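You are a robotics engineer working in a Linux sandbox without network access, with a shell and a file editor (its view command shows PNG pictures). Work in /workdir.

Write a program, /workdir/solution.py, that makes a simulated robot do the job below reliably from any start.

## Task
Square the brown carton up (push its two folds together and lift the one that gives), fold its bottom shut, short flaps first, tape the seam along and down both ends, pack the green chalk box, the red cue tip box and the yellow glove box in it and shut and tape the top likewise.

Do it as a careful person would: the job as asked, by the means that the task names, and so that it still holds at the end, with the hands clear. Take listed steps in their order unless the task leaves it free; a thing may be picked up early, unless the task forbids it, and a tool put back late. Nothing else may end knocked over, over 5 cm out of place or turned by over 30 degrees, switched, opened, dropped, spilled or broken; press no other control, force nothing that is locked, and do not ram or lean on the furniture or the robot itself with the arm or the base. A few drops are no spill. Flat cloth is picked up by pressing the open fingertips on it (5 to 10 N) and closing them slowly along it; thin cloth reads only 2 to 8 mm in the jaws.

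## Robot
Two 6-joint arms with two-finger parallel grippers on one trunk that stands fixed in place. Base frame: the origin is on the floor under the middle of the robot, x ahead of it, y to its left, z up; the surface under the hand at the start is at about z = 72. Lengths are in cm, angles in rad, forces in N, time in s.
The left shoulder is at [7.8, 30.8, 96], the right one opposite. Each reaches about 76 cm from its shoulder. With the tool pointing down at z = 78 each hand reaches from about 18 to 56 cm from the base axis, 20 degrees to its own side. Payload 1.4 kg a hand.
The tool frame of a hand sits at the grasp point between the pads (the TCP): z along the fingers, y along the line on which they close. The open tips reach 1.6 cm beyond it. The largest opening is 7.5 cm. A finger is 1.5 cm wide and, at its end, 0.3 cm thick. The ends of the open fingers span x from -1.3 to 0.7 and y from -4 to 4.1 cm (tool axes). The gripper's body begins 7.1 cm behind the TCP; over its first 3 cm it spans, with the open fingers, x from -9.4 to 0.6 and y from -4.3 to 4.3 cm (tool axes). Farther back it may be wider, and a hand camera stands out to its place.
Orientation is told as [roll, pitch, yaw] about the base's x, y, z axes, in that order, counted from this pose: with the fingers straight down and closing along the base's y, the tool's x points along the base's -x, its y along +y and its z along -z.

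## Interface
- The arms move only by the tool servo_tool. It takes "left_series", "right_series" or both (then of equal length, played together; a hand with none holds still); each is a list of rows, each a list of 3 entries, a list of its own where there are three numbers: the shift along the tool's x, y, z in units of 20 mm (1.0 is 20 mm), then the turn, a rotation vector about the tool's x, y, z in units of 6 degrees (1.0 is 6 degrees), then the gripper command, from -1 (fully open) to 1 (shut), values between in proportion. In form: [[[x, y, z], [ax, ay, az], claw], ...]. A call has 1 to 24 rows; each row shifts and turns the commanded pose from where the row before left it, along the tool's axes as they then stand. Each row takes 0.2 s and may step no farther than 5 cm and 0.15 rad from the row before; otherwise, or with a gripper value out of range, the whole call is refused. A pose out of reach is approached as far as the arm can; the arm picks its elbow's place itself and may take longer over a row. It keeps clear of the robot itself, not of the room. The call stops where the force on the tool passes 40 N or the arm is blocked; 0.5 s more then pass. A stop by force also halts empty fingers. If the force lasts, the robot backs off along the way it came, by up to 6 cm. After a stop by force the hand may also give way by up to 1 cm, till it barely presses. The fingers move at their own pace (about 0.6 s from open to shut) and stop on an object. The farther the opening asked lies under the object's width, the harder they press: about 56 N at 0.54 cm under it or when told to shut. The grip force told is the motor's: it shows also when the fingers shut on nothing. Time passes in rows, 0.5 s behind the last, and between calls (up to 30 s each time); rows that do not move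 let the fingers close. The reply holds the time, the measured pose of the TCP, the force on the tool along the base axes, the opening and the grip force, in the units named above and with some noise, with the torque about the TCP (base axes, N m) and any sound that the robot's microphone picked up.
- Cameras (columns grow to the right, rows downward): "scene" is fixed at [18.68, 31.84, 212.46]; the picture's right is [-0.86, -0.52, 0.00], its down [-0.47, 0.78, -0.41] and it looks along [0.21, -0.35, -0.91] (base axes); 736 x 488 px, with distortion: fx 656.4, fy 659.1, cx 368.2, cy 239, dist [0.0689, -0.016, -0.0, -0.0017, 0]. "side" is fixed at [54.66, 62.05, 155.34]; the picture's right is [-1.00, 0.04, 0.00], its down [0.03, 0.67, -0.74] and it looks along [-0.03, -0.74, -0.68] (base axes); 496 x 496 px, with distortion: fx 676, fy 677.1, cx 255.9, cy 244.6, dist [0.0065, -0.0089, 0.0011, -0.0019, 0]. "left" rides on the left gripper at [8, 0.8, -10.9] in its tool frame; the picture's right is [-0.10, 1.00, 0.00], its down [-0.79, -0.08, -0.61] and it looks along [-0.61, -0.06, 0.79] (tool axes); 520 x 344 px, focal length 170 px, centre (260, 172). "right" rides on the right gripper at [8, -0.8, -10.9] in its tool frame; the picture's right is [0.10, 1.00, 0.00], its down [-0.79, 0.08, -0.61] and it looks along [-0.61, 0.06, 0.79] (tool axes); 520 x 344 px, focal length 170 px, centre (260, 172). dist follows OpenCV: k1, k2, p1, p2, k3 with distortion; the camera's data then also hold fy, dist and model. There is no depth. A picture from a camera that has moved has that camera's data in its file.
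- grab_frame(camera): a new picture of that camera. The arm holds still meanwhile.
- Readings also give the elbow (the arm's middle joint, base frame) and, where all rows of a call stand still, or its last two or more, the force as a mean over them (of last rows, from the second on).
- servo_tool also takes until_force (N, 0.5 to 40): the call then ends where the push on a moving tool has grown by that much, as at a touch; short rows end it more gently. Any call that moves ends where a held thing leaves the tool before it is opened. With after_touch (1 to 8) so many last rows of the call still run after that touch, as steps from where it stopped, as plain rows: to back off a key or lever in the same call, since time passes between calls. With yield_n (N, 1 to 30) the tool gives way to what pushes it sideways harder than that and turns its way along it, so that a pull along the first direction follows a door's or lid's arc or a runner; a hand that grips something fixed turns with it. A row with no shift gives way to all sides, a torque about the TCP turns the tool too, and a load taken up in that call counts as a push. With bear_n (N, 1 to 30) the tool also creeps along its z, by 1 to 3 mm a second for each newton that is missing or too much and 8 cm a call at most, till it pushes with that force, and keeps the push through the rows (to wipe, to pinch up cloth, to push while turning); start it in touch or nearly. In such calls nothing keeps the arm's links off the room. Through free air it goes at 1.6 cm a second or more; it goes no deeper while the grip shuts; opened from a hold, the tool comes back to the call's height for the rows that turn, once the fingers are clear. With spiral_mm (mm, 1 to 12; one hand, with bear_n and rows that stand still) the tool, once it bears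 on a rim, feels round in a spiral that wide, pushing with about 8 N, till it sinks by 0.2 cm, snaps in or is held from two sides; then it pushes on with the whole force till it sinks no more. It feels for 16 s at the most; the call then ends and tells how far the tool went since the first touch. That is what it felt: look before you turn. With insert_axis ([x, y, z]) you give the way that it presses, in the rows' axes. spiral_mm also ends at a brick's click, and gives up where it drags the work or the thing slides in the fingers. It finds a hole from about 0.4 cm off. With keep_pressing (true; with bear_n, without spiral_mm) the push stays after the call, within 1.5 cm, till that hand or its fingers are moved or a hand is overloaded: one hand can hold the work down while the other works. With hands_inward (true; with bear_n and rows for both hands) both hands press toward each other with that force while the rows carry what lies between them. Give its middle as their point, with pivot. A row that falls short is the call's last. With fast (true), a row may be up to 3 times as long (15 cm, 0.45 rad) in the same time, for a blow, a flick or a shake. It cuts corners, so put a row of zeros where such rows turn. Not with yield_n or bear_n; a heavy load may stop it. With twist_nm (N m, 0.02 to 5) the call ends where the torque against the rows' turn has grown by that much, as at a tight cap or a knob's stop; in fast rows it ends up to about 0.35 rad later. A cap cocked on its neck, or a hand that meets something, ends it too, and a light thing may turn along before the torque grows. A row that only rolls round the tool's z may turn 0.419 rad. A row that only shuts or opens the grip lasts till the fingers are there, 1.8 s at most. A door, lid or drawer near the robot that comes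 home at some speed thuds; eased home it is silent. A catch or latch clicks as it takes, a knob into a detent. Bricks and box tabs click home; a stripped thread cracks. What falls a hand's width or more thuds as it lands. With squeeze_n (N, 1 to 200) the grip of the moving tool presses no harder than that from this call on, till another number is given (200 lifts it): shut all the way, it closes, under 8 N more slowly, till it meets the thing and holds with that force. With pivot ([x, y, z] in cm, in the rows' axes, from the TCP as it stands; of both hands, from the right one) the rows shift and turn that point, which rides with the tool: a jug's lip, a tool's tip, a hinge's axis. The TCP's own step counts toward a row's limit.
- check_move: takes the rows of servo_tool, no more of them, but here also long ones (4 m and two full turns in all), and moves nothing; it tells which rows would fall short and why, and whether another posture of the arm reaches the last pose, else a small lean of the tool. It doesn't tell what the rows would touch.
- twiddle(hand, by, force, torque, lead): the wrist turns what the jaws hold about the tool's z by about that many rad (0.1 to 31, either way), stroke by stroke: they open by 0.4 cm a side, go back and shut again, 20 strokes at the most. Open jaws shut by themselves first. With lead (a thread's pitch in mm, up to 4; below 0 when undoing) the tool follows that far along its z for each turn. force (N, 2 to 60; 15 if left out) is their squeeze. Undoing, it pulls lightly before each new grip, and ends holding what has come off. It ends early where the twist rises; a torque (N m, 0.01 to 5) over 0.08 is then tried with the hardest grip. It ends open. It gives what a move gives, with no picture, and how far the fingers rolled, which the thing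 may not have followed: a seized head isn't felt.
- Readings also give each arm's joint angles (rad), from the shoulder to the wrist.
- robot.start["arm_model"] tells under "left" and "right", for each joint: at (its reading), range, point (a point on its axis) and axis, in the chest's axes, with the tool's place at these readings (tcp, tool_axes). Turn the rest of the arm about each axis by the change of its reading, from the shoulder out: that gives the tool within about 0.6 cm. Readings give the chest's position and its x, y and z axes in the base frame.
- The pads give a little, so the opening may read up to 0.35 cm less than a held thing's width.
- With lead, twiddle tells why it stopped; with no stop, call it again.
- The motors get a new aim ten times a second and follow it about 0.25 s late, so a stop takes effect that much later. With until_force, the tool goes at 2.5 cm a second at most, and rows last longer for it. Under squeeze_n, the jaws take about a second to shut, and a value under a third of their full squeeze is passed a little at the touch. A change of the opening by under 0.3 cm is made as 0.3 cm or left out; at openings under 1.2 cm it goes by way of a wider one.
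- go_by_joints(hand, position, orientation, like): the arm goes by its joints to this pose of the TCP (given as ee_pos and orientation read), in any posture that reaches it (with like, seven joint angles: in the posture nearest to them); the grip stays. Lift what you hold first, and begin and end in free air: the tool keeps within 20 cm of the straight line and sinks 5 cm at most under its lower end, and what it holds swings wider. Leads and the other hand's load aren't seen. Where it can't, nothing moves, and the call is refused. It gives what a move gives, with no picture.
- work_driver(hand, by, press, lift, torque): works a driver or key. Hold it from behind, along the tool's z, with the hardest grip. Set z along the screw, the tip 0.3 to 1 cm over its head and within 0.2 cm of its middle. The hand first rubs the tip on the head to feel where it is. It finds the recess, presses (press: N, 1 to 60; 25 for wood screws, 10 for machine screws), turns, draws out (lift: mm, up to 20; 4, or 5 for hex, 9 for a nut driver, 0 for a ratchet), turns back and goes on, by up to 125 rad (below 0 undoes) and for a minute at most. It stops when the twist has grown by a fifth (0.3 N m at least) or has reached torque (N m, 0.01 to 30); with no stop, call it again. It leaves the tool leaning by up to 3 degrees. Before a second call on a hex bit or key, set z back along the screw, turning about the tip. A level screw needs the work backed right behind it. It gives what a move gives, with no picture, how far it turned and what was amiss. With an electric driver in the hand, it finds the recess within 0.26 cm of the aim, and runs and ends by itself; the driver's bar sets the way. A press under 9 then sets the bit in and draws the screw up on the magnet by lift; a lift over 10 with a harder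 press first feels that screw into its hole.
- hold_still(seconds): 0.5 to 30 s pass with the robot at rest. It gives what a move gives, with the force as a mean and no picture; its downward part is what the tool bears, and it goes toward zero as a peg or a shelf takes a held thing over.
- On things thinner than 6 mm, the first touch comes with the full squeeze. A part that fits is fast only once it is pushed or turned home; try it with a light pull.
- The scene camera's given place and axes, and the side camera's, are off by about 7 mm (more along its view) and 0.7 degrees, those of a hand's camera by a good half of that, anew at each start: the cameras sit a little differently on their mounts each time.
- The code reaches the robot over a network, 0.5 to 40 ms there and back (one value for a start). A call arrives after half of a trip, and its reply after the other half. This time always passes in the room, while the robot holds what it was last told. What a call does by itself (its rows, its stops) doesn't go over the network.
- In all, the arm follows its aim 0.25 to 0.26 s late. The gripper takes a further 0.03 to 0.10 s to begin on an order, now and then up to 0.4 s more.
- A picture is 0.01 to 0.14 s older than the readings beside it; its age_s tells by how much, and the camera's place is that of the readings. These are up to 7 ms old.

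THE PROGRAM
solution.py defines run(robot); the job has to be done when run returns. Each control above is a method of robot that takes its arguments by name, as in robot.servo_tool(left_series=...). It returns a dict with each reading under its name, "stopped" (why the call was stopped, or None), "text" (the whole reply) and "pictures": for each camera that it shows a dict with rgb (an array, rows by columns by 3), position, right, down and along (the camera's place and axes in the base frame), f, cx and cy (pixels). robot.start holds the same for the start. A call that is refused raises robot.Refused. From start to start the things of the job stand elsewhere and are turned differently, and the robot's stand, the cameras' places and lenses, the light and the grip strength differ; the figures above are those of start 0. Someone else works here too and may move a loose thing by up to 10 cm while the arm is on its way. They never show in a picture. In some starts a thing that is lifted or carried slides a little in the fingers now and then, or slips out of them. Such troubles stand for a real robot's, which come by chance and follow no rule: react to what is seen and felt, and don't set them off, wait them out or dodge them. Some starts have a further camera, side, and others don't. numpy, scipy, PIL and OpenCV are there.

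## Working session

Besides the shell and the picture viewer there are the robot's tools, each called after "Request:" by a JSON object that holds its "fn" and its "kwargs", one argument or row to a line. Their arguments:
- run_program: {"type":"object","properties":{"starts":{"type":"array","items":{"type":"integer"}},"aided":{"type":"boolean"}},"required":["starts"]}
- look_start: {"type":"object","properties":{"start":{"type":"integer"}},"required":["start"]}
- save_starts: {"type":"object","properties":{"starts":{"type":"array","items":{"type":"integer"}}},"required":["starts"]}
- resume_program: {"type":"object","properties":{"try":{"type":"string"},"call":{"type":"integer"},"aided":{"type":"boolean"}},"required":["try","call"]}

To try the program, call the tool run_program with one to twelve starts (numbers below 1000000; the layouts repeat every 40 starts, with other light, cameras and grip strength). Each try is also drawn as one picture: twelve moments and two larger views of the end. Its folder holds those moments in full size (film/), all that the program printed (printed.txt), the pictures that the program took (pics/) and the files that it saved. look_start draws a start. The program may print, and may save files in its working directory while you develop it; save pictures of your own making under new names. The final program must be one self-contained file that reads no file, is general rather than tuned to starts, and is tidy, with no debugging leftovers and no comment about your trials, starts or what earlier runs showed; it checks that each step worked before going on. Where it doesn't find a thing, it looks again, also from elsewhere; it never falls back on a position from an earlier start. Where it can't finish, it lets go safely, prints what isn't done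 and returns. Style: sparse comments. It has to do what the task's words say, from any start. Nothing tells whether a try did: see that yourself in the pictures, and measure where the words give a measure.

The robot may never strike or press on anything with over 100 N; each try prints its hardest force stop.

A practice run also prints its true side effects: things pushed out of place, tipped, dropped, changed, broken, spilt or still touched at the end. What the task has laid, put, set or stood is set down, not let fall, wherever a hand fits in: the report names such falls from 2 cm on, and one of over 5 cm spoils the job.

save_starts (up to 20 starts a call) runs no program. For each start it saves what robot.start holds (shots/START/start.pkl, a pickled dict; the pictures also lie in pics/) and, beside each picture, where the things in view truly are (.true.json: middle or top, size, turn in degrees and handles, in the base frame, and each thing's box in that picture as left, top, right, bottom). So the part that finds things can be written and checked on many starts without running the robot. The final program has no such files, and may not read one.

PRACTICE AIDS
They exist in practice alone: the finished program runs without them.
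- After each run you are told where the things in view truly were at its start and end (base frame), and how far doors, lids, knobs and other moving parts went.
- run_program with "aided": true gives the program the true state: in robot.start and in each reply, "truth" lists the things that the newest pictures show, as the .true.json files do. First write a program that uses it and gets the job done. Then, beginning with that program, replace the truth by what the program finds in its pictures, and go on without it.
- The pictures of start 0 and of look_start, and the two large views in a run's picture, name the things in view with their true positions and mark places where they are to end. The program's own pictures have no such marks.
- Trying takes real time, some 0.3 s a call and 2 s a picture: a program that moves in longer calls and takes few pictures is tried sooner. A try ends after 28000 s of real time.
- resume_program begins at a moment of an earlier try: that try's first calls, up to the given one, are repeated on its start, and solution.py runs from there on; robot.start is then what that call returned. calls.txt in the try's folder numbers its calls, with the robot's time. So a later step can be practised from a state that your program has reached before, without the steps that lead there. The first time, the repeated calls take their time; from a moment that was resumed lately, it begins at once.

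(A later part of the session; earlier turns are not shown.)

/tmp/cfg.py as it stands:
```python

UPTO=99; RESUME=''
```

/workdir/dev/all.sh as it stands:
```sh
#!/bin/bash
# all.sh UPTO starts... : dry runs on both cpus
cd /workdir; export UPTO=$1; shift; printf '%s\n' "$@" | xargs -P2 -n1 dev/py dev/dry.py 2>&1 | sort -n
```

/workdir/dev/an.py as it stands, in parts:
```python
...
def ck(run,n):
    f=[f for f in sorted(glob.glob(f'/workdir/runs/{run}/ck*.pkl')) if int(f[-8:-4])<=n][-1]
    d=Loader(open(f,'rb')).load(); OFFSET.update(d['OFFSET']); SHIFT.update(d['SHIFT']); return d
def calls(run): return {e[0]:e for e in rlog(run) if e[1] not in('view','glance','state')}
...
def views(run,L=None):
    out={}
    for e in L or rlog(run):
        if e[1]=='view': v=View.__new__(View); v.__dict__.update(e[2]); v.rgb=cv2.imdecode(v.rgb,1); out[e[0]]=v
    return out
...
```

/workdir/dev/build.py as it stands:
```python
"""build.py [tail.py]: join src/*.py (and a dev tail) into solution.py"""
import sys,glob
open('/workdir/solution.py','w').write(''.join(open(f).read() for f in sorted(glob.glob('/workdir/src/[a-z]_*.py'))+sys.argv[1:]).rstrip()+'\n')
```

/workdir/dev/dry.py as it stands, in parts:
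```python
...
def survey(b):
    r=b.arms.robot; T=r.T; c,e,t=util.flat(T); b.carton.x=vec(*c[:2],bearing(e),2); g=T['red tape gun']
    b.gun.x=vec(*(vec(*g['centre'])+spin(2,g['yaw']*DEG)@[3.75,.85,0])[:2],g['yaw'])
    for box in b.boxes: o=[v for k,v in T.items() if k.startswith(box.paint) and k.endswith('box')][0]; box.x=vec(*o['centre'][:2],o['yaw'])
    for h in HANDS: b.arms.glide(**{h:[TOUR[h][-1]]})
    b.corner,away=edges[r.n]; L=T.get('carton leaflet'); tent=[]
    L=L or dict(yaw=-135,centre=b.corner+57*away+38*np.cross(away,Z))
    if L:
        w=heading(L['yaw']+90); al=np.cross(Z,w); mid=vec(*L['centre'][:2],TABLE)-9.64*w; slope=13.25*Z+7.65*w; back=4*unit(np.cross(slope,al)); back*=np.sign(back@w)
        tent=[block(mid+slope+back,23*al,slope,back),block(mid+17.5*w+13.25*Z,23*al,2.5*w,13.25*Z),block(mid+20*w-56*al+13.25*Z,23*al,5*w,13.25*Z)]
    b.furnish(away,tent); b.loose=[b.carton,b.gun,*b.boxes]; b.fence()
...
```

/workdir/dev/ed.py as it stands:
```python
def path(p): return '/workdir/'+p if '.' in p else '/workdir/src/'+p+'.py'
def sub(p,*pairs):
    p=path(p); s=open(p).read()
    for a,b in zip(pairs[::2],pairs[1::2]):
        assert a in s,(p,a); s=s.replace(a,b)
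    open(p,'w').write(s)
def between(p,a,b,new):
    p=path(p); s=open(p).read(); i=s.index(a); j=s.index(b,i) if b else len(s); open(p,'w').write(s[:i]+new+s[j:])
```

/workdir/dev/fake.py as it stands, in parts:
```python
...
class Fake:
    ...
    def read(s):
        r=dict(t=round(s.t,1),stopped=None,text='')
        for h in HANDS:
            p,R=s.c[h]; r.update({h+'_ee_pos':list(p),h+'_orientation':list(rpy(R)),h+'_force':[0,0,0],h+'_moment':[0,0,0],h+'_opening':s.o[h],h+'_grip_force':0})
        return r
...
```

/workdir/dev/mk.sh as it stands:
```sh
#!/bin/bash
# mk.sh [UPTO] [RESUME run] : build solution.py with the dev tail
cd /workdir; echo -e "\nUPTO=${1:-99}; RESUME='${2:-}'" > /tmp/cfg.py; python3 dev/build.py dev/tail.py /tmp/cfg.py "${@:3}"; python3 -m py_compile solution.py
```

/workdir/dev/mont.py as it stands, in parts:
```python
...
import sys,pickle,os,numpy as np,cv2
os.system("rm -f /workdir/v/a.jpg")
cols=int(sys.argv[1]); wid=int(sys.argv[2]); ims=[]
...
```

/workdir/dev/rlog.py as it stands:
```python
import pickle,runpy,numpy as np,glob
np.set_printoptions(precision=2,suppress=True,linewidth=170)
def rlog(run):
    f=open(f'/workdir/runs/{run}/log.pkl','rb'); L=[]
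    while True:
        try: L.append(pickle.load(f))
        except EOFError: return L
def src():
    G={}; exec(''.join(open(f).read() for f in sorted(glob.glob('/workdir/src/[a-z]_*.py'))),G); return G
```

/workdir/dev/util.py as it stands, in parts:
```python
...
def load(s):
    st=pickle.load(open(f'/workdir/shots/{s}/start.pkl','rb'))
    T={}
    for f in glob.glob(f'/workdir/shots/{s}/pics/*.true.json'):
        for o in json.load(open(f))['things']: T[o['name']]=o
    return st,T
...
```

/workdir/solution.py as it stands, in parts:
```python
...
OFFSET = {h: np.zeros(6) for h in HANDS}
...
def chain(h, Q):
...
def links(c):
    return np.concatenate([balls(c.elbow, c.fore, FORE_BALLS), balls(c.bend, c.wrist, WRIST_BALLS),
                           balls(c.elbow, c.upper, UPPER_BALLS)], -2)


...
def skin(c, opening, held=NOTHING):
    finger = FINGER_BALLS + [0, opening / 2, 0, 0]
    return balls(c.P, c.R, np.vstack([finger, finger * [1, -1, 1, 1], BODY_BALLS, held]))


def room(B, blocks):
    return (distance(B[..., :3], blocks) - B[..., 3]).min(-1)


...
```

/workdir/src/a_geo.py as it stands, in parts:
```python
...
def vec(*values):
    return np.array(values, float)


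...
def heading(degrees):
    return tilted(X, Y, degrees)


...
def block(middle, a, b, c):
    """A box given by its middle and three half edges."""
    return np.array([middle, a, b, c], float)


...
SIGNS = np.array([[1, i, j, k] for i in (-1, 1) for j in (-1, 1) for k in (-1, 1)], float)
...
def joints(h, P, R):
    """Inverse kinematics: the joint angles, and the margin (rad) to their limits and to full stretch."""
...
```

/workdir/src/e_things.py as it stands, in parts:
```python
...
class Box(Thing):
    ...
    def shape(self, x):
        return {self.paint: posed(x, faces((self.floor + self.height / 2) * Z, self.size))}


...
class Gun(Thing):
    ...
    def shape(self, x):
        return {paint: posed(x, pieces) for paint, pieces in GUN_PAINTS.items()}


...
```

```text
truly, parts that move: brown carton back bottom flap turns from 90 (shut) to 0 (open) degrees: 0 at the start, -11.1 to 90.3 on the way, 90 at the end; brown carton right bottom flap turns from 90 (shut) to 0 (open) degrees: -0 at the start, -2.5 to 149.7 on the way, 89.7 at the end; brown carton front bottom flap turns from 90 (shut) to 0 (open) degrees: 0 at the start, -11.1 to 90.3 on the way, 90 at the end; brown carton back wall turns from 90 (shut) to 0 (open) degrees: 178 at the start, 45 to 178 on the way, 92.1 at the end; brown carton left bottom flap turns from 90 (shut) to 0 (open) degrees: 0 at the start, 0 to 151.2 on the way, 89.7 at the end; brown carton right wall turns from 90 (shut) to 0 (open) degrees: 2 at the start, 2 to 135 on the way, 87.9 at the end; brown carton left wall turns from 90 (shut) to 0 (open) degrees: 2 at the start, 2 to 135 on the way, 87.9 at the end; brown carton back top flap turns from 90 (shut) to 0 (open) degrees: 0 at the start, -2.3 to 90.3 on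 the way, 90.3 at the end
Trouble: the fingers do not get over an end wall
Trouble: a flap does not go down
The carton is packed and taped.

start 373: the program ran to its end; ended at 1405 s after 756 calls; force stops 1, the hardest at 40 N; side effects: none; picture: runs/136_start373/film.png
truly, at the start (base frame, cm): brown carton middle [36.6, -1.5, 72.2], turned -145.0 degrees; green chalk box middle [44.5, 18.3, 73.4], turned 23.0 degrees; brown carton inside top [34.0, 2.2, 79.8], turned -145.0 degrees; red cue tip box middle [66.0, 6.2, 73.5], turned 132.0 degrees; yellow glove box middle [56.1, 4.8, 73.7], turned 129.0 degrees; brown carton back wall middle [24.3, -10.1, 73.1], turned to 178.0 degrees (shut 90.0, open 0.0); brown carton back top flap middle [29.3, -17.4, 73.1], turned to 0.0 degrees (shut 90.0, open 0.0); brown carton front top flap middle [41.6, -8.8, 72.2], turned to 0.0 degrees (shut 90.0, open 0.0); brown carton left wall middle [39.5, 0.5, 72.8], turned to 2.0 degrees (shut 90.0, open 0.0); brown carton left top flap middle [44.3, -6.5, 72.8], turned to 0.0 degrees (shut 90.0, open 0.0); brown carton back bottom flap middle [19.2, -2.8, 73.1], turned to 0.0 degrees (shut 90.0, open 0.0); brown carton front bottom flap middle [31.5, 5.8, 72.2], turned to 0.0 degrees (shut 90.0, open 0.0); brown carton left bottom flap middle [34.6, 7.5, 72.8], turned to 0.0 degrees (shut 90.0, open 0.0); red tape gun middle [10.9, -32.0, 74.9], turned -23.0 degrees; carton leaflet middle [50.0, -39.2, 85.3], turned -136.0 degrees
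truly, at the end (base frame, cm): brown carton middle [47.6, 0.3, 77.2], turned -40.0 degrees; green chalk box middle [47.2, -5.1, 74.1], turned -38.0 degrees; brown carton inside top [42.7, -5.6, 72.8], turned -40.0 degrees; red cue tip box middle [44.1, -11.1, 74.3], turned 142.0 degrees; yellow glove box middle [43.0, -5.1, 77.0], turned 50.0 degrees; carton leaflet middle [46.7, -41.8, 85.3], turned -133.0 degrees; brown carton left top flap middle [37.3, -1.0, 81.7], turned to 93.4 degrees (shut 90.0, open 0.0); brown carton back top flap middle [40.7, -9.0, 82.3], turned to 90.3 degrees (shut 90.0, open 0.0); red tape gun middle [13.5, -32.7, 74.9], turned -25.0 degrees; brown carton left wall middle [34.3, 1.3, 77.2], turned to 87.9 degrees (shut 90.0, open 0.0); brown carton back wall middle [38.2, -11.9, 77.2], turned to 92.1 degrees (shut 90.0, open 0.0); brown carton front top flap middle [45.2, -2.7, 82.3], turned to 90.2 degrees (shut 90.0, open 0.0); brown carton right top flap middle [48.5, -10.6, 81.9], turned to 90.0 degrees (shut 90.0, open 0.0); brown carton right wall middle [51.5, -13.0, 77.2], turned to 87.9 degrees (shut 90.0, open 0.0); brown carton left bottom flap middle [37.3, -1.0, 72.5], turned to 89.7 degrees (shut 90.0, open 0.0); brown carton back bottom flap middle [40.7, -9.0, 72.2], turned to 90.0 degrees (shut 90.0, open 0.0)
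truly, parts that move: brown carton back wall turns from 90 (shut) to 0 (open) degrees: 178 at the start, 45 to 178 on the way, 92.1 at the end; brown carton back top flap turns from 90 (shut) to 0 (open) degrees: 0 at the start, -3.4 to 90.3 on the way, 90.3 at the end; brown carton front top flap turns from 90 (shut) to 0 (open) degrees: 0 at the start, 0 to 90.2 on the way, 90.2 at the end; brown carton left wall turns from 90 (shut) to 0 (open) degrees: 2 at the start, 2 to 135 on the way, 87.9 at the end; brown carton left top flap turns from 90 (shut) to 0 (open) degrees: 0 at the start, -2.3 to 155.7 on the way, 93.4 at the end; brown carton back bottom flap turns from 90 (shut) to 0 (open) degrees: 0 at the start, -1.5 to 90.4 on the way, 90 at the end; brown carton front bottom flap turns from 90 (shut) to 0 (open) degrees: 0 at the start, -1.1 to 90.4 on the way, 90 at the end; brown carton left bottom flap turns from 90 (shut) to 0 (open) degrees: 0 at the start, 0 to 151.2 on the way, 89.7 at the end
Trouble: stopped in row 24 (right hand): the force on the tool passed its limit at 40 N (the readings are from after the stop); the commanded pose is now the measured one
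Trouble: the folds do not give
The carton is packed and taped.
```

```bash
cd /workdir; cp solution.py /workdir/solution_run136.bak
ls runs/136_start373/pics | tail -4; cat runs/136_start373/pics/$(ls runs/136_start373/pics | grep json | tail -1) | tr -d ' \n' | cut -c1-420; echo; tail -3 runs/136_start373/calls.txt | cut -c1-200; sed -n 1,30p dev/ends.py | cut -c1-260
```

```text
786_right.json
786_right.png
787_scene.json
787_scene.png
{"position":[28.24,10.9,175.82],"right":[-0.7398,-0.6729,0.0],"down":[-0.6553,0.7204,-0.227],"along":[0.1528,-0.1679,-0.9739],"f":420.7,"cx":368.2,"cy":239.0,"fy":422.4,"dist":[0.0689,-0.016,-0.0,-0.0017,0],"model":"radial","age_s":0.082}

754 1397.4 s grab_frame
755 1402.2 s servo_tool
756 1405.3 s servo_tool
"""ends.py run-prefix…: both end walls, rectified, after bottom taping (upright carton) and after top taping"""
from an import *
rows=[]
for run in sorted(r.split('/')[-1] for a in sys.argv[1:] for r in glob.glob(f'/workdir/runs/{a}*')):
    A=acts(run,'taping')
    if not A: continue
    L=rlog(run); V=views(run,L); G_=[(e[0],e[2]) for e in L if e[1]=='glance' and e[2]['cls']=='Standing' and e[3] is not None and e[2]['d'].get('upright')]
    if not G_: continue
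    tops=[a for a in A if a[0]>G_[0][0]]; row=[]
    if not tops: continue
    spans=[[(m,g,range(m-2,m+1)) for m,g in G_ if m<tops[0][0]],[(m,g,range(m-2,99999)) for m,g in G_ if m>tops[-1][1]][:1]]
    for span in spans:
        for sgn in (1,-1):
            best=(-9,None)
            for m,g,ks in span:
                c=Standing(g['d']['x'],True); u,w=c.side(0)[0],c.side(2)[0]; p=c.at+5.2*Z+11.4*sgn*u
                for k in V:
                    if k in ks:
                        v=V[k]; s,t=np.meshgrid(np.linspace(-9,9,144),np.linspace(6.5,-6.5,104)); px=v.project(p+s[...,None]*w*sgn+t[...,None]*Z)
                        ok=((px>0)&(px<v.rgb.shape[1::-1])).all(-1).mean()*(((p-v.C)@v.A[:,2])>0)
                        im=cv2.remap(v.rgb[...,::-1],np.float32(px),None,1); br=(im[...,2]>1.25*im[...,0]+3).mean()
                        q=unit(v.C-p)@u*sgn*v.f[0]/norm(v.C-p)*ok**3*br
                        if q>best[0]: best=q,im
            im=best[1] if best[0]>0 else np.zeros((104,144,3),np.uint8); im=np.uint8(np.clip(im*(140/max(np.median(im[...,2]),20)),0,255))
            cv2.putText(im,run[9:]+'BT'[span is spans[1]]+'NF'[sgn<0],(2,12),0,.4,(0,255,0),1); row.append(im)
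    rows+=row
sheet(rows,12)
```

View /workdir/runs/136_start373/film.png

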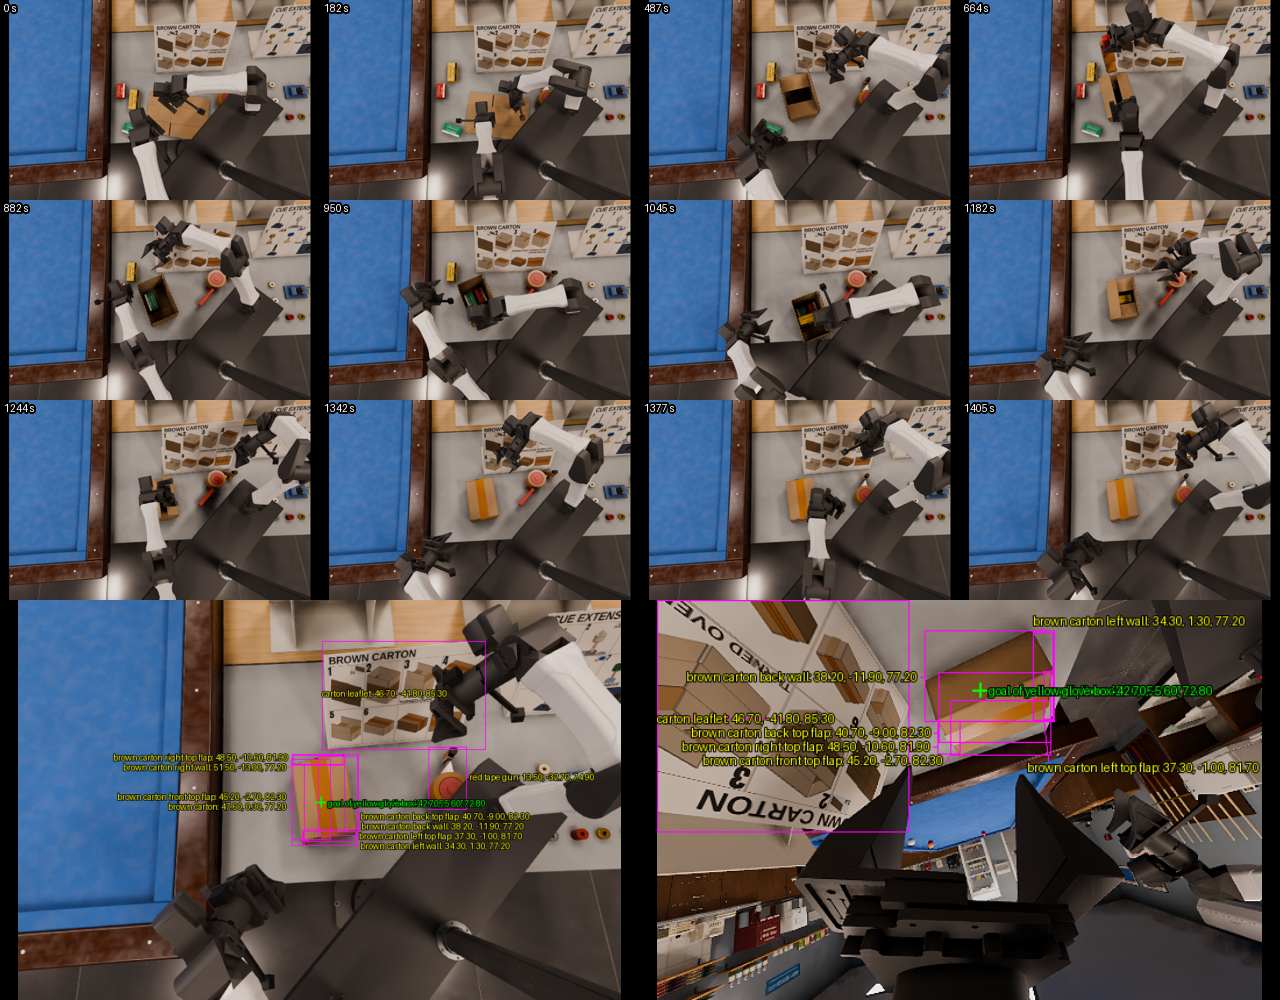

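```bash
cd /workdir && cat > dev/ends_plain.py <<'EOF'
"""top and both end walls of the finished cartons of a plain run, from its pictures and the true end poses"""
import cv2,glob,json,numpy as np
END={364:(42.9,-6.4,-41),365:(42.2,-6.6,135),366:(42.2,-5.1,138),367:(37.8,-5.8,141),368:(39.2,-19.6,-37),369:(42.2,-8.1,133),
     370:(41.9,-12.9,-45),371:(42.7,-6.6,136),372:(42.9,-5.1,-42),373:(42.7,-5.6,-40)}
Z=np.array([0,0,1.]); tiles=[]
def proj(c,P):
    q=(P-c['position'])@np.array([c['right'],c['down'],c['along']]).T; x=q[...,:2]/np.maximum(q[...,2:],.1); r=(x*x).sum(-1,keepdims=True); d=c.get('dist',[0,0])
    return x*(1+d[0]*r+d[1]*r*r)*[c['f'],c.get('fy',c['f'])]+[c['cx'],c['cy']],q[...,2]
for n,(x,y,a) in END.items():
    a=np.radians(a%180); u=np.array([np.cos(a),np.sin(a),0]); w=np.cross(Z,u); at=np.array([x,y,72.]); F=sorted(glob.glob(f'/workdir/runs/136_start{n}/pics/*.json'))
    def best(files,p,e1,e2,nrm,h1,h2):
        out=(-1,np.zeros((130,170,3),np.uint8),0)
        for k,f in files:
            c=json.load(open(f)); s,t=np.meshgrid(np.linspace(-h1,h1,170),np.linspace(h2,-h2,130)); px,z=proj(c,p+s[...,None]*e1+t[...,None]*e2); v=c['position']-p
            if v@nrm<=0: continue
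            rgb=cv2.imread(f[:-4]+'png'); ok=(((px>0)&(px<rgb.shape[1::-1])).all(-1)&(z>1)).mean(); im=cv2.remap(rgb,np.float32(px),None,1)
            q=v@nrm/(v@v)*c['f']*ok**3*(im[...,2]>1.25*im[...,0]+3.).mean()**2
            if q>out[0]: out=q,im,k
        return out
    def taped(f):
        c=json.load(open(f)); rgb=cv2.imread(f[:-4]+'png').astype(float); g=lambda o:cv2.remap(rgb,np.float32(proj(c,at+10.6*Z+np.linspace(-8,8,9)[None,:,None]*u+o*w)[0]),None,1)[0]
        m,s=g(0),(g(5)+g(-5))/2; return np.median(m[:,0]/(m[:,2]+1)-s[:,0]/(s[:,2]+1))<-.12 and np.median(m[:,2]/(m[:,0]+1))>2
    first=next(k for k,f in enumerate(F) if k>len(F)-48 and 'scene' in f and taped(f)); files=list(enumerate(F))[first-2:]
    for tag,args in (('top',(at+10.6*Z,u,w,Z,14,10.7)),('near',(at+5.2*Z+11.4*u,w,Z,u,9.2,7)),('far',(at+5.2*Z-11.4*u,-w,Z,-u,9.2,7))):
        im=best(files,*args)[1]; im=np.uint8(np.clip(im*(150/max(np.median(im[...,2]),20)),0,255)); cv2.putText(im,f'{n} {tag}',(2,12),0,.45,(0,255,0),1); tiles.append(im)
tiles+=[0*tiles[0]]*(-len(tiles)%9); cv2.imwrite('/workdir/v/a.jpg',np.vstack([np.hstack(tiles[i:i+9]) for i in range(0,len(tiles),9)]))
EOF
dev/py dev/ends_plain.py; cat > /tmp/a.py <<'EOF'
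import cv2,glob,numpy as np,re
F=sorted(glob.glob('/workdir/runs/136_start373/pics/*_scene.png')); g=lambda f:cv2.imread(f,0)
a=g(F[0]); k=a.shape[1]/301; x0,y0=int((156-9)*k),int(22*k); T=a[y0:y0+int(30*k),x0:x0+int(22*k)]; last=None
for f in F:
    r=cv2.matchTemplate(g(f)[y0-15:y0+T.shape[0]+15,x0-25:x0+T.shape[1]+25],T,cv2.TM_CCOEFF_NORMED); _,s,_,p=cv2.minMaxLoc(r)
    if s>.8:
        if last is None or max(abs(p[0]-last[0]),abs(p[1]-last[1]))>=2: print('prev',prev if last else None,'->',f[-13:-10],(p[0]-25,p[1]-15),round(s,2)); last=p
        prev=f[-13:-10]
EOF
dev/py /tmp/a.py
```

```text
prev None -> 000 (0, 0) 1.0
prev 547 -> 567 (19, 4) 0.87
```

View /workdir/v/a.jpg

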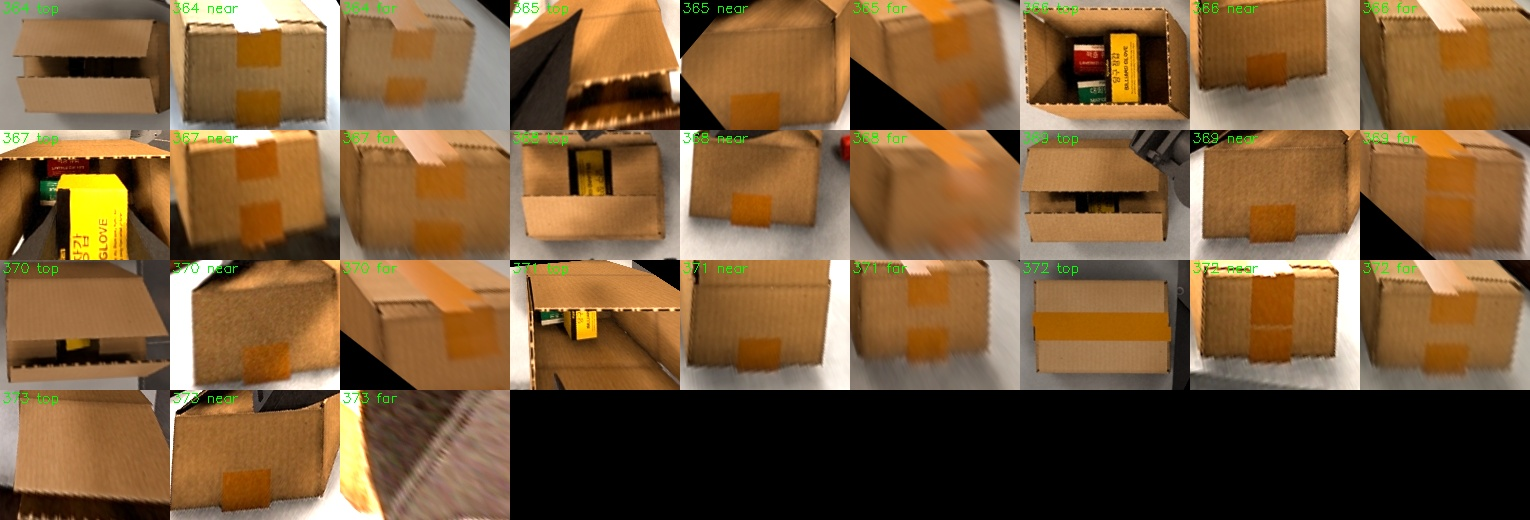

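```bash
cd /workdir && python3 - <<'EOF'
p='dev/ends_plain.py'; s=open(p).read()
s=s.replace("return np.median(m[:,0]/(m[:,2]+1)-s[:,0]/(s[:,2]+1))<-.12 and np.median(m[:,2]/(m[:,0]+1))>2","return ((m[:,0]/(m[:,2]+1)-s[:,0]/(s[:,2]+1)<-.08)&(m[:,2]>.85*s[:,2])&(m[:,2]>90)&(m[:,1]<.8*m[:,2])).mean()>.85")
s=s.replace("k>len(F)-48 and","k>len(F)-75 and")
s=s.replace("tiles+=[0*","""import os
F=[f for f in sorted(glob.glob('/workdir/runs/136_start373/pics/*_scene.png')) if 540<=int(f[-13:-10])<=580]
for f in F[:6]:
    im=cv2.resize(cv2.imread(f)[40:340,230:620],(170,130),interpolation=cv2.INTER_AREA); cv2.putText(im,f[-13:-10],(2,12),0,.45,(0,255,0),1); tiles.append(im)
tiles+=[0*""")
open(p,'w').write(s)
EOF
dev/py dev/ends_plain.py
```

```text
Traceback (most recent call last):
  File "/workdir/dev/ends_plain.py", line 23, in <module>
    first=next(k for k,f in enumerate(F) if k>len(F)-75 and 'scene' in f and taped(f)); files=list(enumerate(F))[first-2:]
StopIteration
```

View /workdir/v/a.jpg

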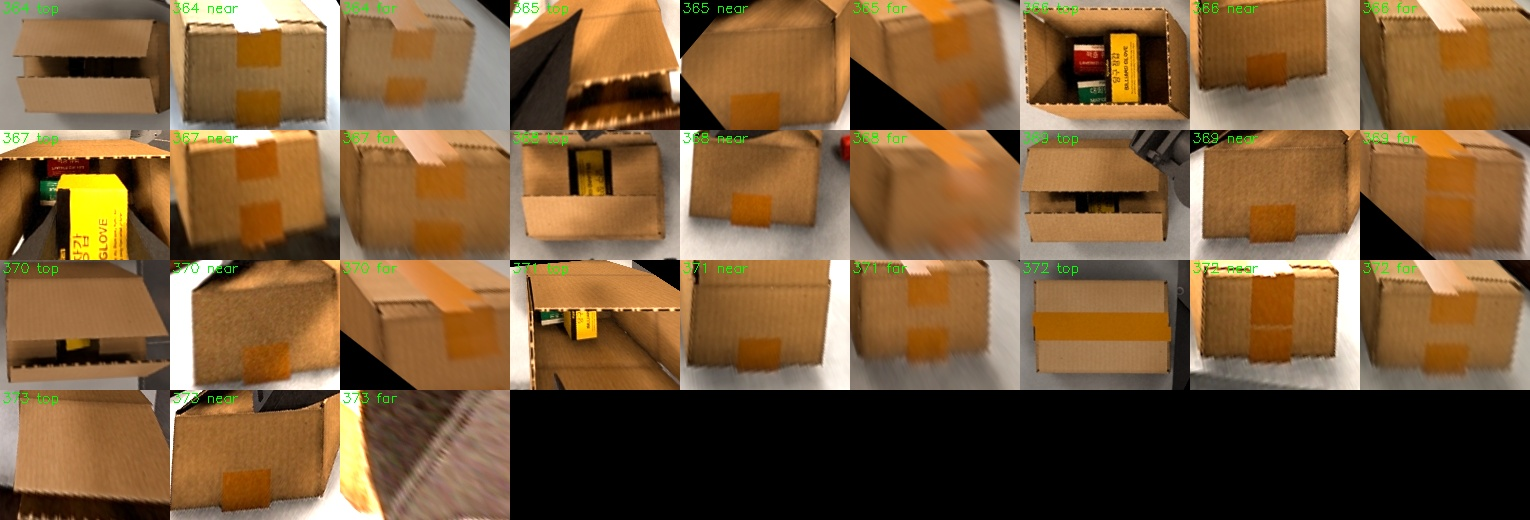

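```bash
cd /workdir && python3 - <<'EOF'
import re
p='dev/ends_plain.py'; s=open(p).read()
s=re.sub(r"    first=next\(.*\n","    N=[int(f.split('/')[-1].split('_')[0]) for f in F]; first=np.flatnonzero(np.diff(N)>=27)[-1]+1; files=list(enumerate(F))[first:]\n",s)
open(p,'w').write(s)
EOF
dev/py dev/ends_plain.py && echo ok
```

```text
ok
```

View /workdir/v/a.jpg

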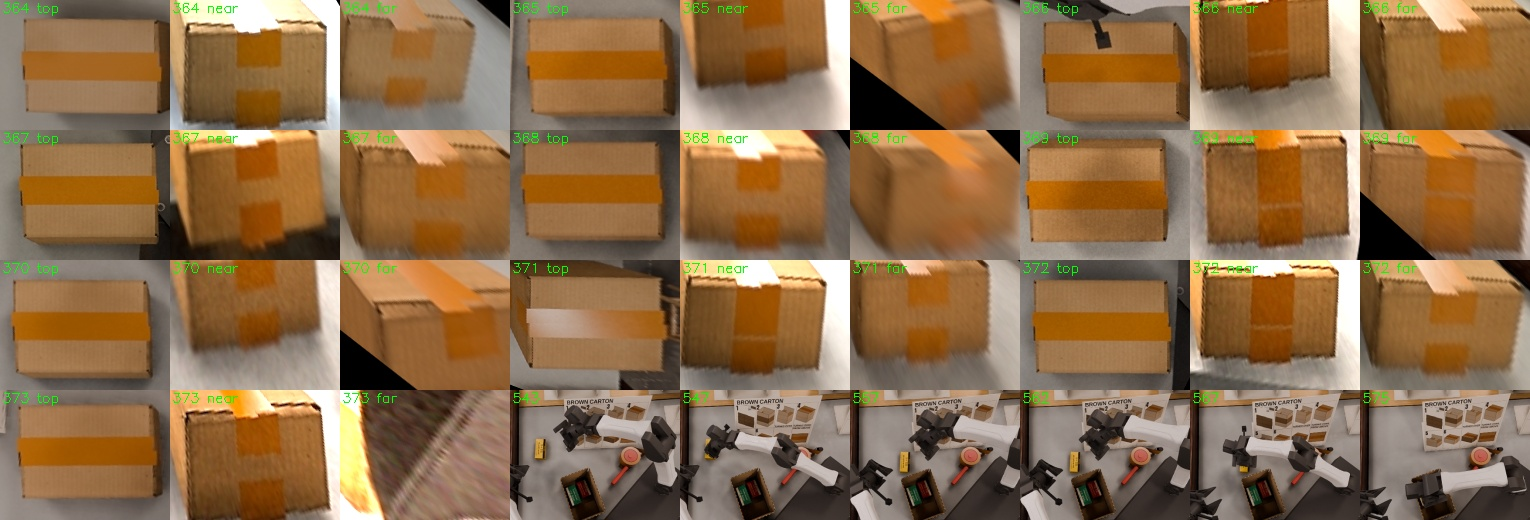

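```bash
cd /workdir
grep -n "def furnish" -A16 src/g_bench.py | cut -c1-150; grep -n "def leaflet\|def tent\|def find_leaflet" -A22 src/*.py | cut -d- -f3- | cut -c1-150 | head -40; cat > /tmp/a.py <<'EOF'
from an import *
import json
d=ck('131_start333',60); b=d['job'].bench; M=np.array([heading(-45),heading(45),Z]).T
for k in b.fixed[1:]:
    c=(SIGNS@k)@M; print('T %.0f..%.0f E %.0f..%.0f z %.0f..%.0f'%tuple(np.c_[c.min(0),c.max(0)].ravel()))
print('leaflet',vec(50,-39.2,85.3)@M)
for f in sorted(glob.glob('/workdir/runs/136_start373/pics/5[456]?_right.json')): print(f[-14:-11],vec(*json.load(open(f))['position'])@M)
EOF
dev/py /tmp/a.py; sed -n '518,545p' runs/136_start373/calls.txt | awk '{printf "%s:%s%s ",$1,$2,substr($4,1,1)}'
```

```text
91:    def furnish(self, away, tent):
92-        """Beyond the table's left edge there is a rail, and at its back the leaflet."""
93-        along = np.cross(away, Z)
94-        self.inward = np.array([away, along])
95-        self.fixed = [TOP, block(self.corner + 30 * away - 30.5 * along, 90 * away, 30 * along, 9 * Z)] + (
96-            tent or [block(self.corner + 50 * away + 40 * along, 12 * away, 30 * along, 27 * Z)])
97-
98-    def fence(self):
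99-        """What lies beyond the gun is not part of the job."""
100-        away, along = self.inward
101-        self.fixed.append(block(self.corner + 40 * away + (self.inside(self.gun.at)[1] + 47) * along,
102-                                40 * away, 30 * along, 7 * Z))
103-
104-    def search(self, thing, sights, where):
105-        blocks = self.blocks(thing)[1:]
106-        votes = np.where(where, heat(sights, thing.paint, thing.height, blocks), np.float32(-1))
107-        plain, keen = peak(votes, thing.across), peak(np.maximum(votes, 0), thing.across)
src/d_fit.py:172:def leaflet(points):
    """The blocks of the tent-shaped leaflet, from the spots on its face; others may stand to its right."""
    points = points[(points[:, 2] > TABLE + 5) & (points[:, 2] < TABLE + 27) & (norm(points[:, :2], axis=1) < 110)]
    best = 0, None, None
    for angle in np.arange(-90, 0, .5):
        foot = points @ heading(angle) - .58 * (points[:, 2] - TABLE)
        counts, edges = np.histogram(foot, 400, (0, 100))
        counts = np.convolve(counts, np.ones(5), 'same')
        best = max(best, (counts.max(), angle, abs(foot - edges[counts.argmax()]) < .9), key=lambda b: b[0])
    if best[0] < 100:
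        return []
    away, along, face = heading(best[1]), heading(best[1] + 90), points[best[2]]
    middle = (np.median(face @ away - .58 * (face[:, 2] - TABLE)) * away + TABLE * Z
              + (np.percentile(face @ along, 98.5) - 20) * along)
    slope = 13.25 * Z + 7.65 * away
    back = 4 * unit(np.cross(slope, along)) * np.sign(np.cross(slope, along) @ away)
    return [block(middle + slope + back, 22.5 * along, slope, back)] + [
        block(middle + (15 + deep) * away - right * along + 13.25 * Z, 22.5 * along, deep * away, 13.25 * Z)
        for deep, right in ((2.5, 0), (5, 56))]

T -48..133 E 53..118 z 63..81
T 52..76 E -16..30 z 68..98
T 67..73 E -16..30 z 72..98
T 66..77 E -72..-26 z 72..98
T 8..89 E -92..-30 z 65..79
leaflet [63.07  7.64 85.3 ]
542 [60.54 18.72 93.75]
546 [61.75 34.09 84.02]
556 [54.62 10.92 99.36]
561 [54.66 10.82 99.36]
566 [56.27 28.99 91.2 ]
518:991.3s 519:992.1s 520:994.2s 521:995.8s 522:998.6s 523:998.7g 524:998.7g 525:998.8g 526:1000.2s 527:1001.2s 528:1001.2g 529:1001.3g 530:1001.3g 531:1010.0s 532:1012.8s 533:1012.8g 534:1012.9g 535:1012.9g 536:1014.8s 537:1017.9s 538:1019.5s 539:1025.0s 540:1026.9s 541:1027.0g 542:1027.0g 543:1027.1g 544:1029.2s 545:1030.6s 
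```

```bash
cd /workdir && dev/mk.sh 9 && tail -1 solution.py
```

```text
UPTO=9; RESUME=''
```

Request:
{"fn": "run_program", "kwargs": {
  "starts": [373]
}}

```text
start 373: the program ran to its end; ended at 1128 s after 588 calls; force stops 0; side effects: none; picture: runs/137_start373/film.png
truly, at the start (base frame, cm): brown carton middle [36.6, -1.5, 72.2], turned -145.0 degrees; green chalk box middle [44.5, 18.3, 73.4], turned 23.0 degrees; brown carton inside top [34.0, 2.2, 79.8], turned -145.0 degrees; red cue tip box middle [66.0, 6.2, 73.5], turned 132.0 degrees; yellow glove box middle [56.1, 4.8, 73.7], turned 129.0 degrees; brown carton back wall middle [24.3, -10.1, 73.1], turned to 178.0 degrees (shut 90.0, open 0.0); brown carton back top flap middle [29.3, -17.4, 73.1], turned to 0.0 degrees (shut 90.0, open 0.0); brown carton front top flap middle [41.6, -8.8, 72.2], turned to 0.0 degrees (shut 90.0, open 0.0); brown carton left wall middle [39.5, 0.5, 72.8], turned to 2.0 degrees (shut 90.0, open 0.0); brown carton left top flap middle [44.3, -6.5, 72.8], turned to 0.0 degrees (shut 90.0, open 0.0); brown carton back bottom flap middle [19.2, -2.8, 73.1], turned to 0.0 degrees (shut 90.0, open 0.0); brown carton front bottom flap middle [31.5, 5.8, 72.2], turned to 0.0 degrees (shut 90.0, open 0.0); brown carton left bottom flap middle [34.6, 7.5, 72.8], turned to 0.0 degrees (shut 90.0, open 0.0); red tape gun middle [10.9, -32.0, 74.9], turned -23.0 degrees; carton leaflet middle [50.0, -39.2, 85.3], turned -136.0 degrees
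truly, at the end (base frame, cm): brown carton middle [38.4, 7.6, 77.2], turned -35.0 degrees; green chalk box middle [38.5, 2.2, 74.1], turned -31.0 degrees; brown carton inside top [34.0, 1.3, 72.8], turned -35.0 degrees; red cue tip box middle [36.2, -3.8, 74.3], turned 148.0 degrees; yellow glove box middle [33.8, 1.7, 77.0], turned 55.0 degrees; brown carton back top flap middle [30.2, -5.4, 86.1], turned to 0.8 degrees (shut 90.0, open 0.0); brown carton front top flap middle [38.3, 7.5, 86.1], turned to 1.4 degrees (shut 90.0, open 0.0); brown carton left top flap middle [25.0, 7.4, 85.7], turned to -1.4 degrees (shut 90.0, open 0.0); brown carton right top flap middle [43.5, -5.3, 85.7], turned to 0.0 degrees (shut 90.0, open 0.0); brown carton back wall middle [30.2, -5.4, 77.2], turned to 92.6 degrees (shut 90.0, open 0.0); brown carton left wall middle [25.0, 7.4, 77.2], turned to 87.4 degrees (shut 90.0, open 0.0); brown carton right wall middle [43.5, -5.3, 77.2], turned to 87.4 degrees (shut 90.0, open 0.0); brown carton back bottom flap middle [32.3, -2.3, 72.2], turned to 90.2 degrees (shut 90.0, open 0.0); brown carton left bottom flap middle [28.3, 5.4, 72.6], turned to 89.9 degrees (shut 90.0, open 0.0); brown carton front bottom flap middle [36.2, 4.4, 72.2], turned to 90.2 degrees (shut 90.0, open 0.0); brown carton right bottom flap middle [40.2, -3.2, 72.6], turned to 89.9 degrees (shut 90.0, open 0.0)
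truly, parts that move: brown carton back wall turns from 90 (shut) to 0 (open) degrees: 178 at the start, 45 to 178 on the way, 92.6 at the end; brown carton back top flap turns from 90 (shut) to 0 (open) degrees: 0 at the start, -4.6 to 2.2 on the way, 0.8 at the end; brown carton front top flap turns from 90 (shut) to 0 (open) degrees: 0 at the start, 0 to 4.5 on the way, 1.4 at the end; brown carton left wall turns from 90 (shut) to 0 (open) degrees: 2 at the start, 2 to 135 on the way, 87.4 at the end; brown carton left top flap turns from 90 (shut) to 0 (open) degrees: 0 at the start, -1.4 to 2.5 on the way, -1.4 at the end; brown carton back bottom flap turns from 90 (shut) to 0 (open) degrees: 0 at the start, -1.5 to 90.3 on the way, 90.2 at the end; brown carton front bottom flap turns from 90 (shut) to 0 (open) degrees: 0 at the start, -1 to 90.3 on the way, 90.2 at the end; brown carton left bottom flap turns from 90 (shut) to 0 (open) degrees: 0 at the start, 0 to 151.5 on the way, 89.9 at the end
END t1128
```

```bash
cd /workdir && python3 dev/build.py && cmp solution.py solution_run136.bak && echo restored; cat > /tmp/a.py <<'EOF'
from an import *
run='137_start373'; d=ck(run,70); b=d['job'].bench; M=np.array([heading(-45),heading(45),Z]).T
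c=(SIGNS@b.fixed[2])@M; print('tent T %.1f..%.1f E %.1f..%.1f'%tuple(np.c_[c.min(0),c.max(0)].ravel()[:4]))
C=calls(run); out=[]
for n,e in C.items():
    if n>70 and 'right_joint angles' in e[3]:
        k=chain('right',q(e[3],'right')+OFFSET['right']); out.append((min(room(skin(k,0),b.fixed[2:4]),room(links(k),b.fixed[2:4])),n))
print([(round(float(a),1),n) for a,n in sorted(out)[:6]])
V=[(k,v) for k,v in views(run).items() if v.camera=='scene']; a=cv2.cvtColor(V[0][1].rgb,7); s=a.shape[1]/301; x0,y0=int(147*s),int(22*s); T=a[y0:y0+int(30*s),x0:x0+int(22*s)]; last=(25,15); prev=0
for k,v in V:
    _,m,_,p=cv2.minMaxLoc(cv2.matchTemplate(cv2.cvtColor(v.rgb,7)[y0-15:y0+T.shape[0]+15,x0-25:x0+T.shape[1]+25],T,cv2.TM_CCOEFF_NORMED))
    if m>.8:
        if max(abs(p[0]-last[0]),abs(p[1]-last[1]))>=2: print('moved',prev,'->',k,(p[0]-25,p[1]-15)); last=p
        prev=k
print('last seen',prev)
EOF
dev/py /tmp/a.py; awk '/STEP 8/{f=1} f' runs/137_start373/trace.txt | grep -E "plan|ACT|see yellow" | sed 's/ f[0-9-].*//; s/ cpu.*//; s/  */ /g' | cut -c1-60 | head -12
```

```text
restored
tent T 52.3..75.7 E -15.5..30.1
[(1.5, 539), (1.6, 559), (1.7, 108), (1.7, 107), (1.8, 538), (1.9, 106)]
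last seen 582
 510 990 see yellow box off0.9 [69.3 -6.9 124.7] 
 510 990 plan shifting left room2.6
 514 999 ACT shifting
 531 1029 see yellow box off0.2 [69.4 -7.0 124.2] 
 531 1029 plan sliding right room1.5
 537 1043 see yellow box off0.2 [69.3 -6.8 124.5] 
 537 1043 ACT sliding
 546 1060 see yellow box off0.4 [55.3 -10.6 123.8] 
 551 1063 see yellow box off0.1 [55.4 -10.6 123.8] 
 551 1063 plan sliding right room2.6
 556 1078 see yellow box off0.2 [55.4 -10.5 124.7] 
 556 1078 ACT sliding
```

```bash
cd /workdir && cat > /tmp/a.py <<'EOF'
from an import *
run='137_start373'; b=ck(run,540)['job'].bench; C=calls(run)
for n in (539,559):
    a,z=(chain('right',q(C[k][3],'right')+OFFSET['right']) for k in (n,n+1))
    out=[]
    for u in np.linspace(0,1,9):
        k=chain('right',joints('right',a.P+u*(z.P-a.P),a.R)[0]); out.append(min(room(skin(k,0),b.fixed[2:4]),room(links(k),b.fixed[2:4])))
    print(n,'len %.0f'%norm(z.P-a.P),np.round(out,1))
EOF
dev/py /tmp/a.py
```

```text
539 len 15 [1.5 0.8 0.8 0.5 0.2 0.9 1.7 2.5 3.2]
559 len 4 [1.6 1.8 2.  2.1 2.3 2.5 2.7 2.8 3. ]
```

```bash
cd /workdir && cat > /tmp/e.py <<'EOF'
from ed import *
sub('d_fit',"98.5) - 20) * along)","98.5) - 19) * along)","block(middle + slope + back, 22.5 * along, slope, back)","block(middle + slope + back, 23.5 * along, slope, back)",
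"13.25 * Z, 22.5 * along, deep * away","13.25 * Z, 23.5 * along, deep * away","((2.5, 0), (5, 56))","((2.5, 0), (5, 58))")
EOF
dev/py /tmp/e.py && sed -i 's/tent=\[block(mid+slope+back,23\*al,slope,back),block(mid+17.5\*w+13.25\*Z,23\*al,/tent=[block(mid+al+slope+back,24*al,slope,back),block(mid+al+17.5*w+13.25*Z,24*al,/' dev/dry.py && grep -c "24\*al" dev/dry.py && diff -r /tmp/src_c30 src | grep -c "^>"
(dev/all.sh 99 $(seq 0 39) > /tmp/dry_c31.txt 2>&1 &); sleep 560
```

```text
1
4
```

```bash
sleep 575
```

```text
(no output)
```

```bash
cd /workdir; for i in $(seq 1 56); do pgrep -f "dev/dry.py" >/dev/null || break; sleep 10; done; wc -l /tmp/dry_c31.txt; awk '{ $3="";$4="";$5=""; print }' /tmp/dry_c31.txt | sed 's/  */ /g' | cut -c1-140 | grep -v "^[0-9]* ok $"; join <(awk '{print $1,substr($3,2)}' /tmp/dry_c30.txt | sort) <(awk '{print $1,substr($3,2)}' /tmp/dry_c31.txt | sort) | awk '($3-$2)^2>900{printf "%s:%d->%d ",$1,$2,$3}'
```

```text
40 /tmp/dry_c31.txt
35 ok towin:-0.4 {'towing rguard': -0.3}
28:1049->1013 30:1071->1030 
```

```bash
cd /workdir && python3 dev/build.py && python3 -m py_compile solution.py && diff solution.py solution_run136.bak | grep -c "^<"; awk 'length>130' solution.py | wc -l; grep -c -E "UPTO|RESUME|pickle|truth" solution.py; ls -d runs/*_start{374,375,376,377,378,379,380,381,386,413} 2>/dev/null | wc -l
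```

```text
4
0
0
0
```

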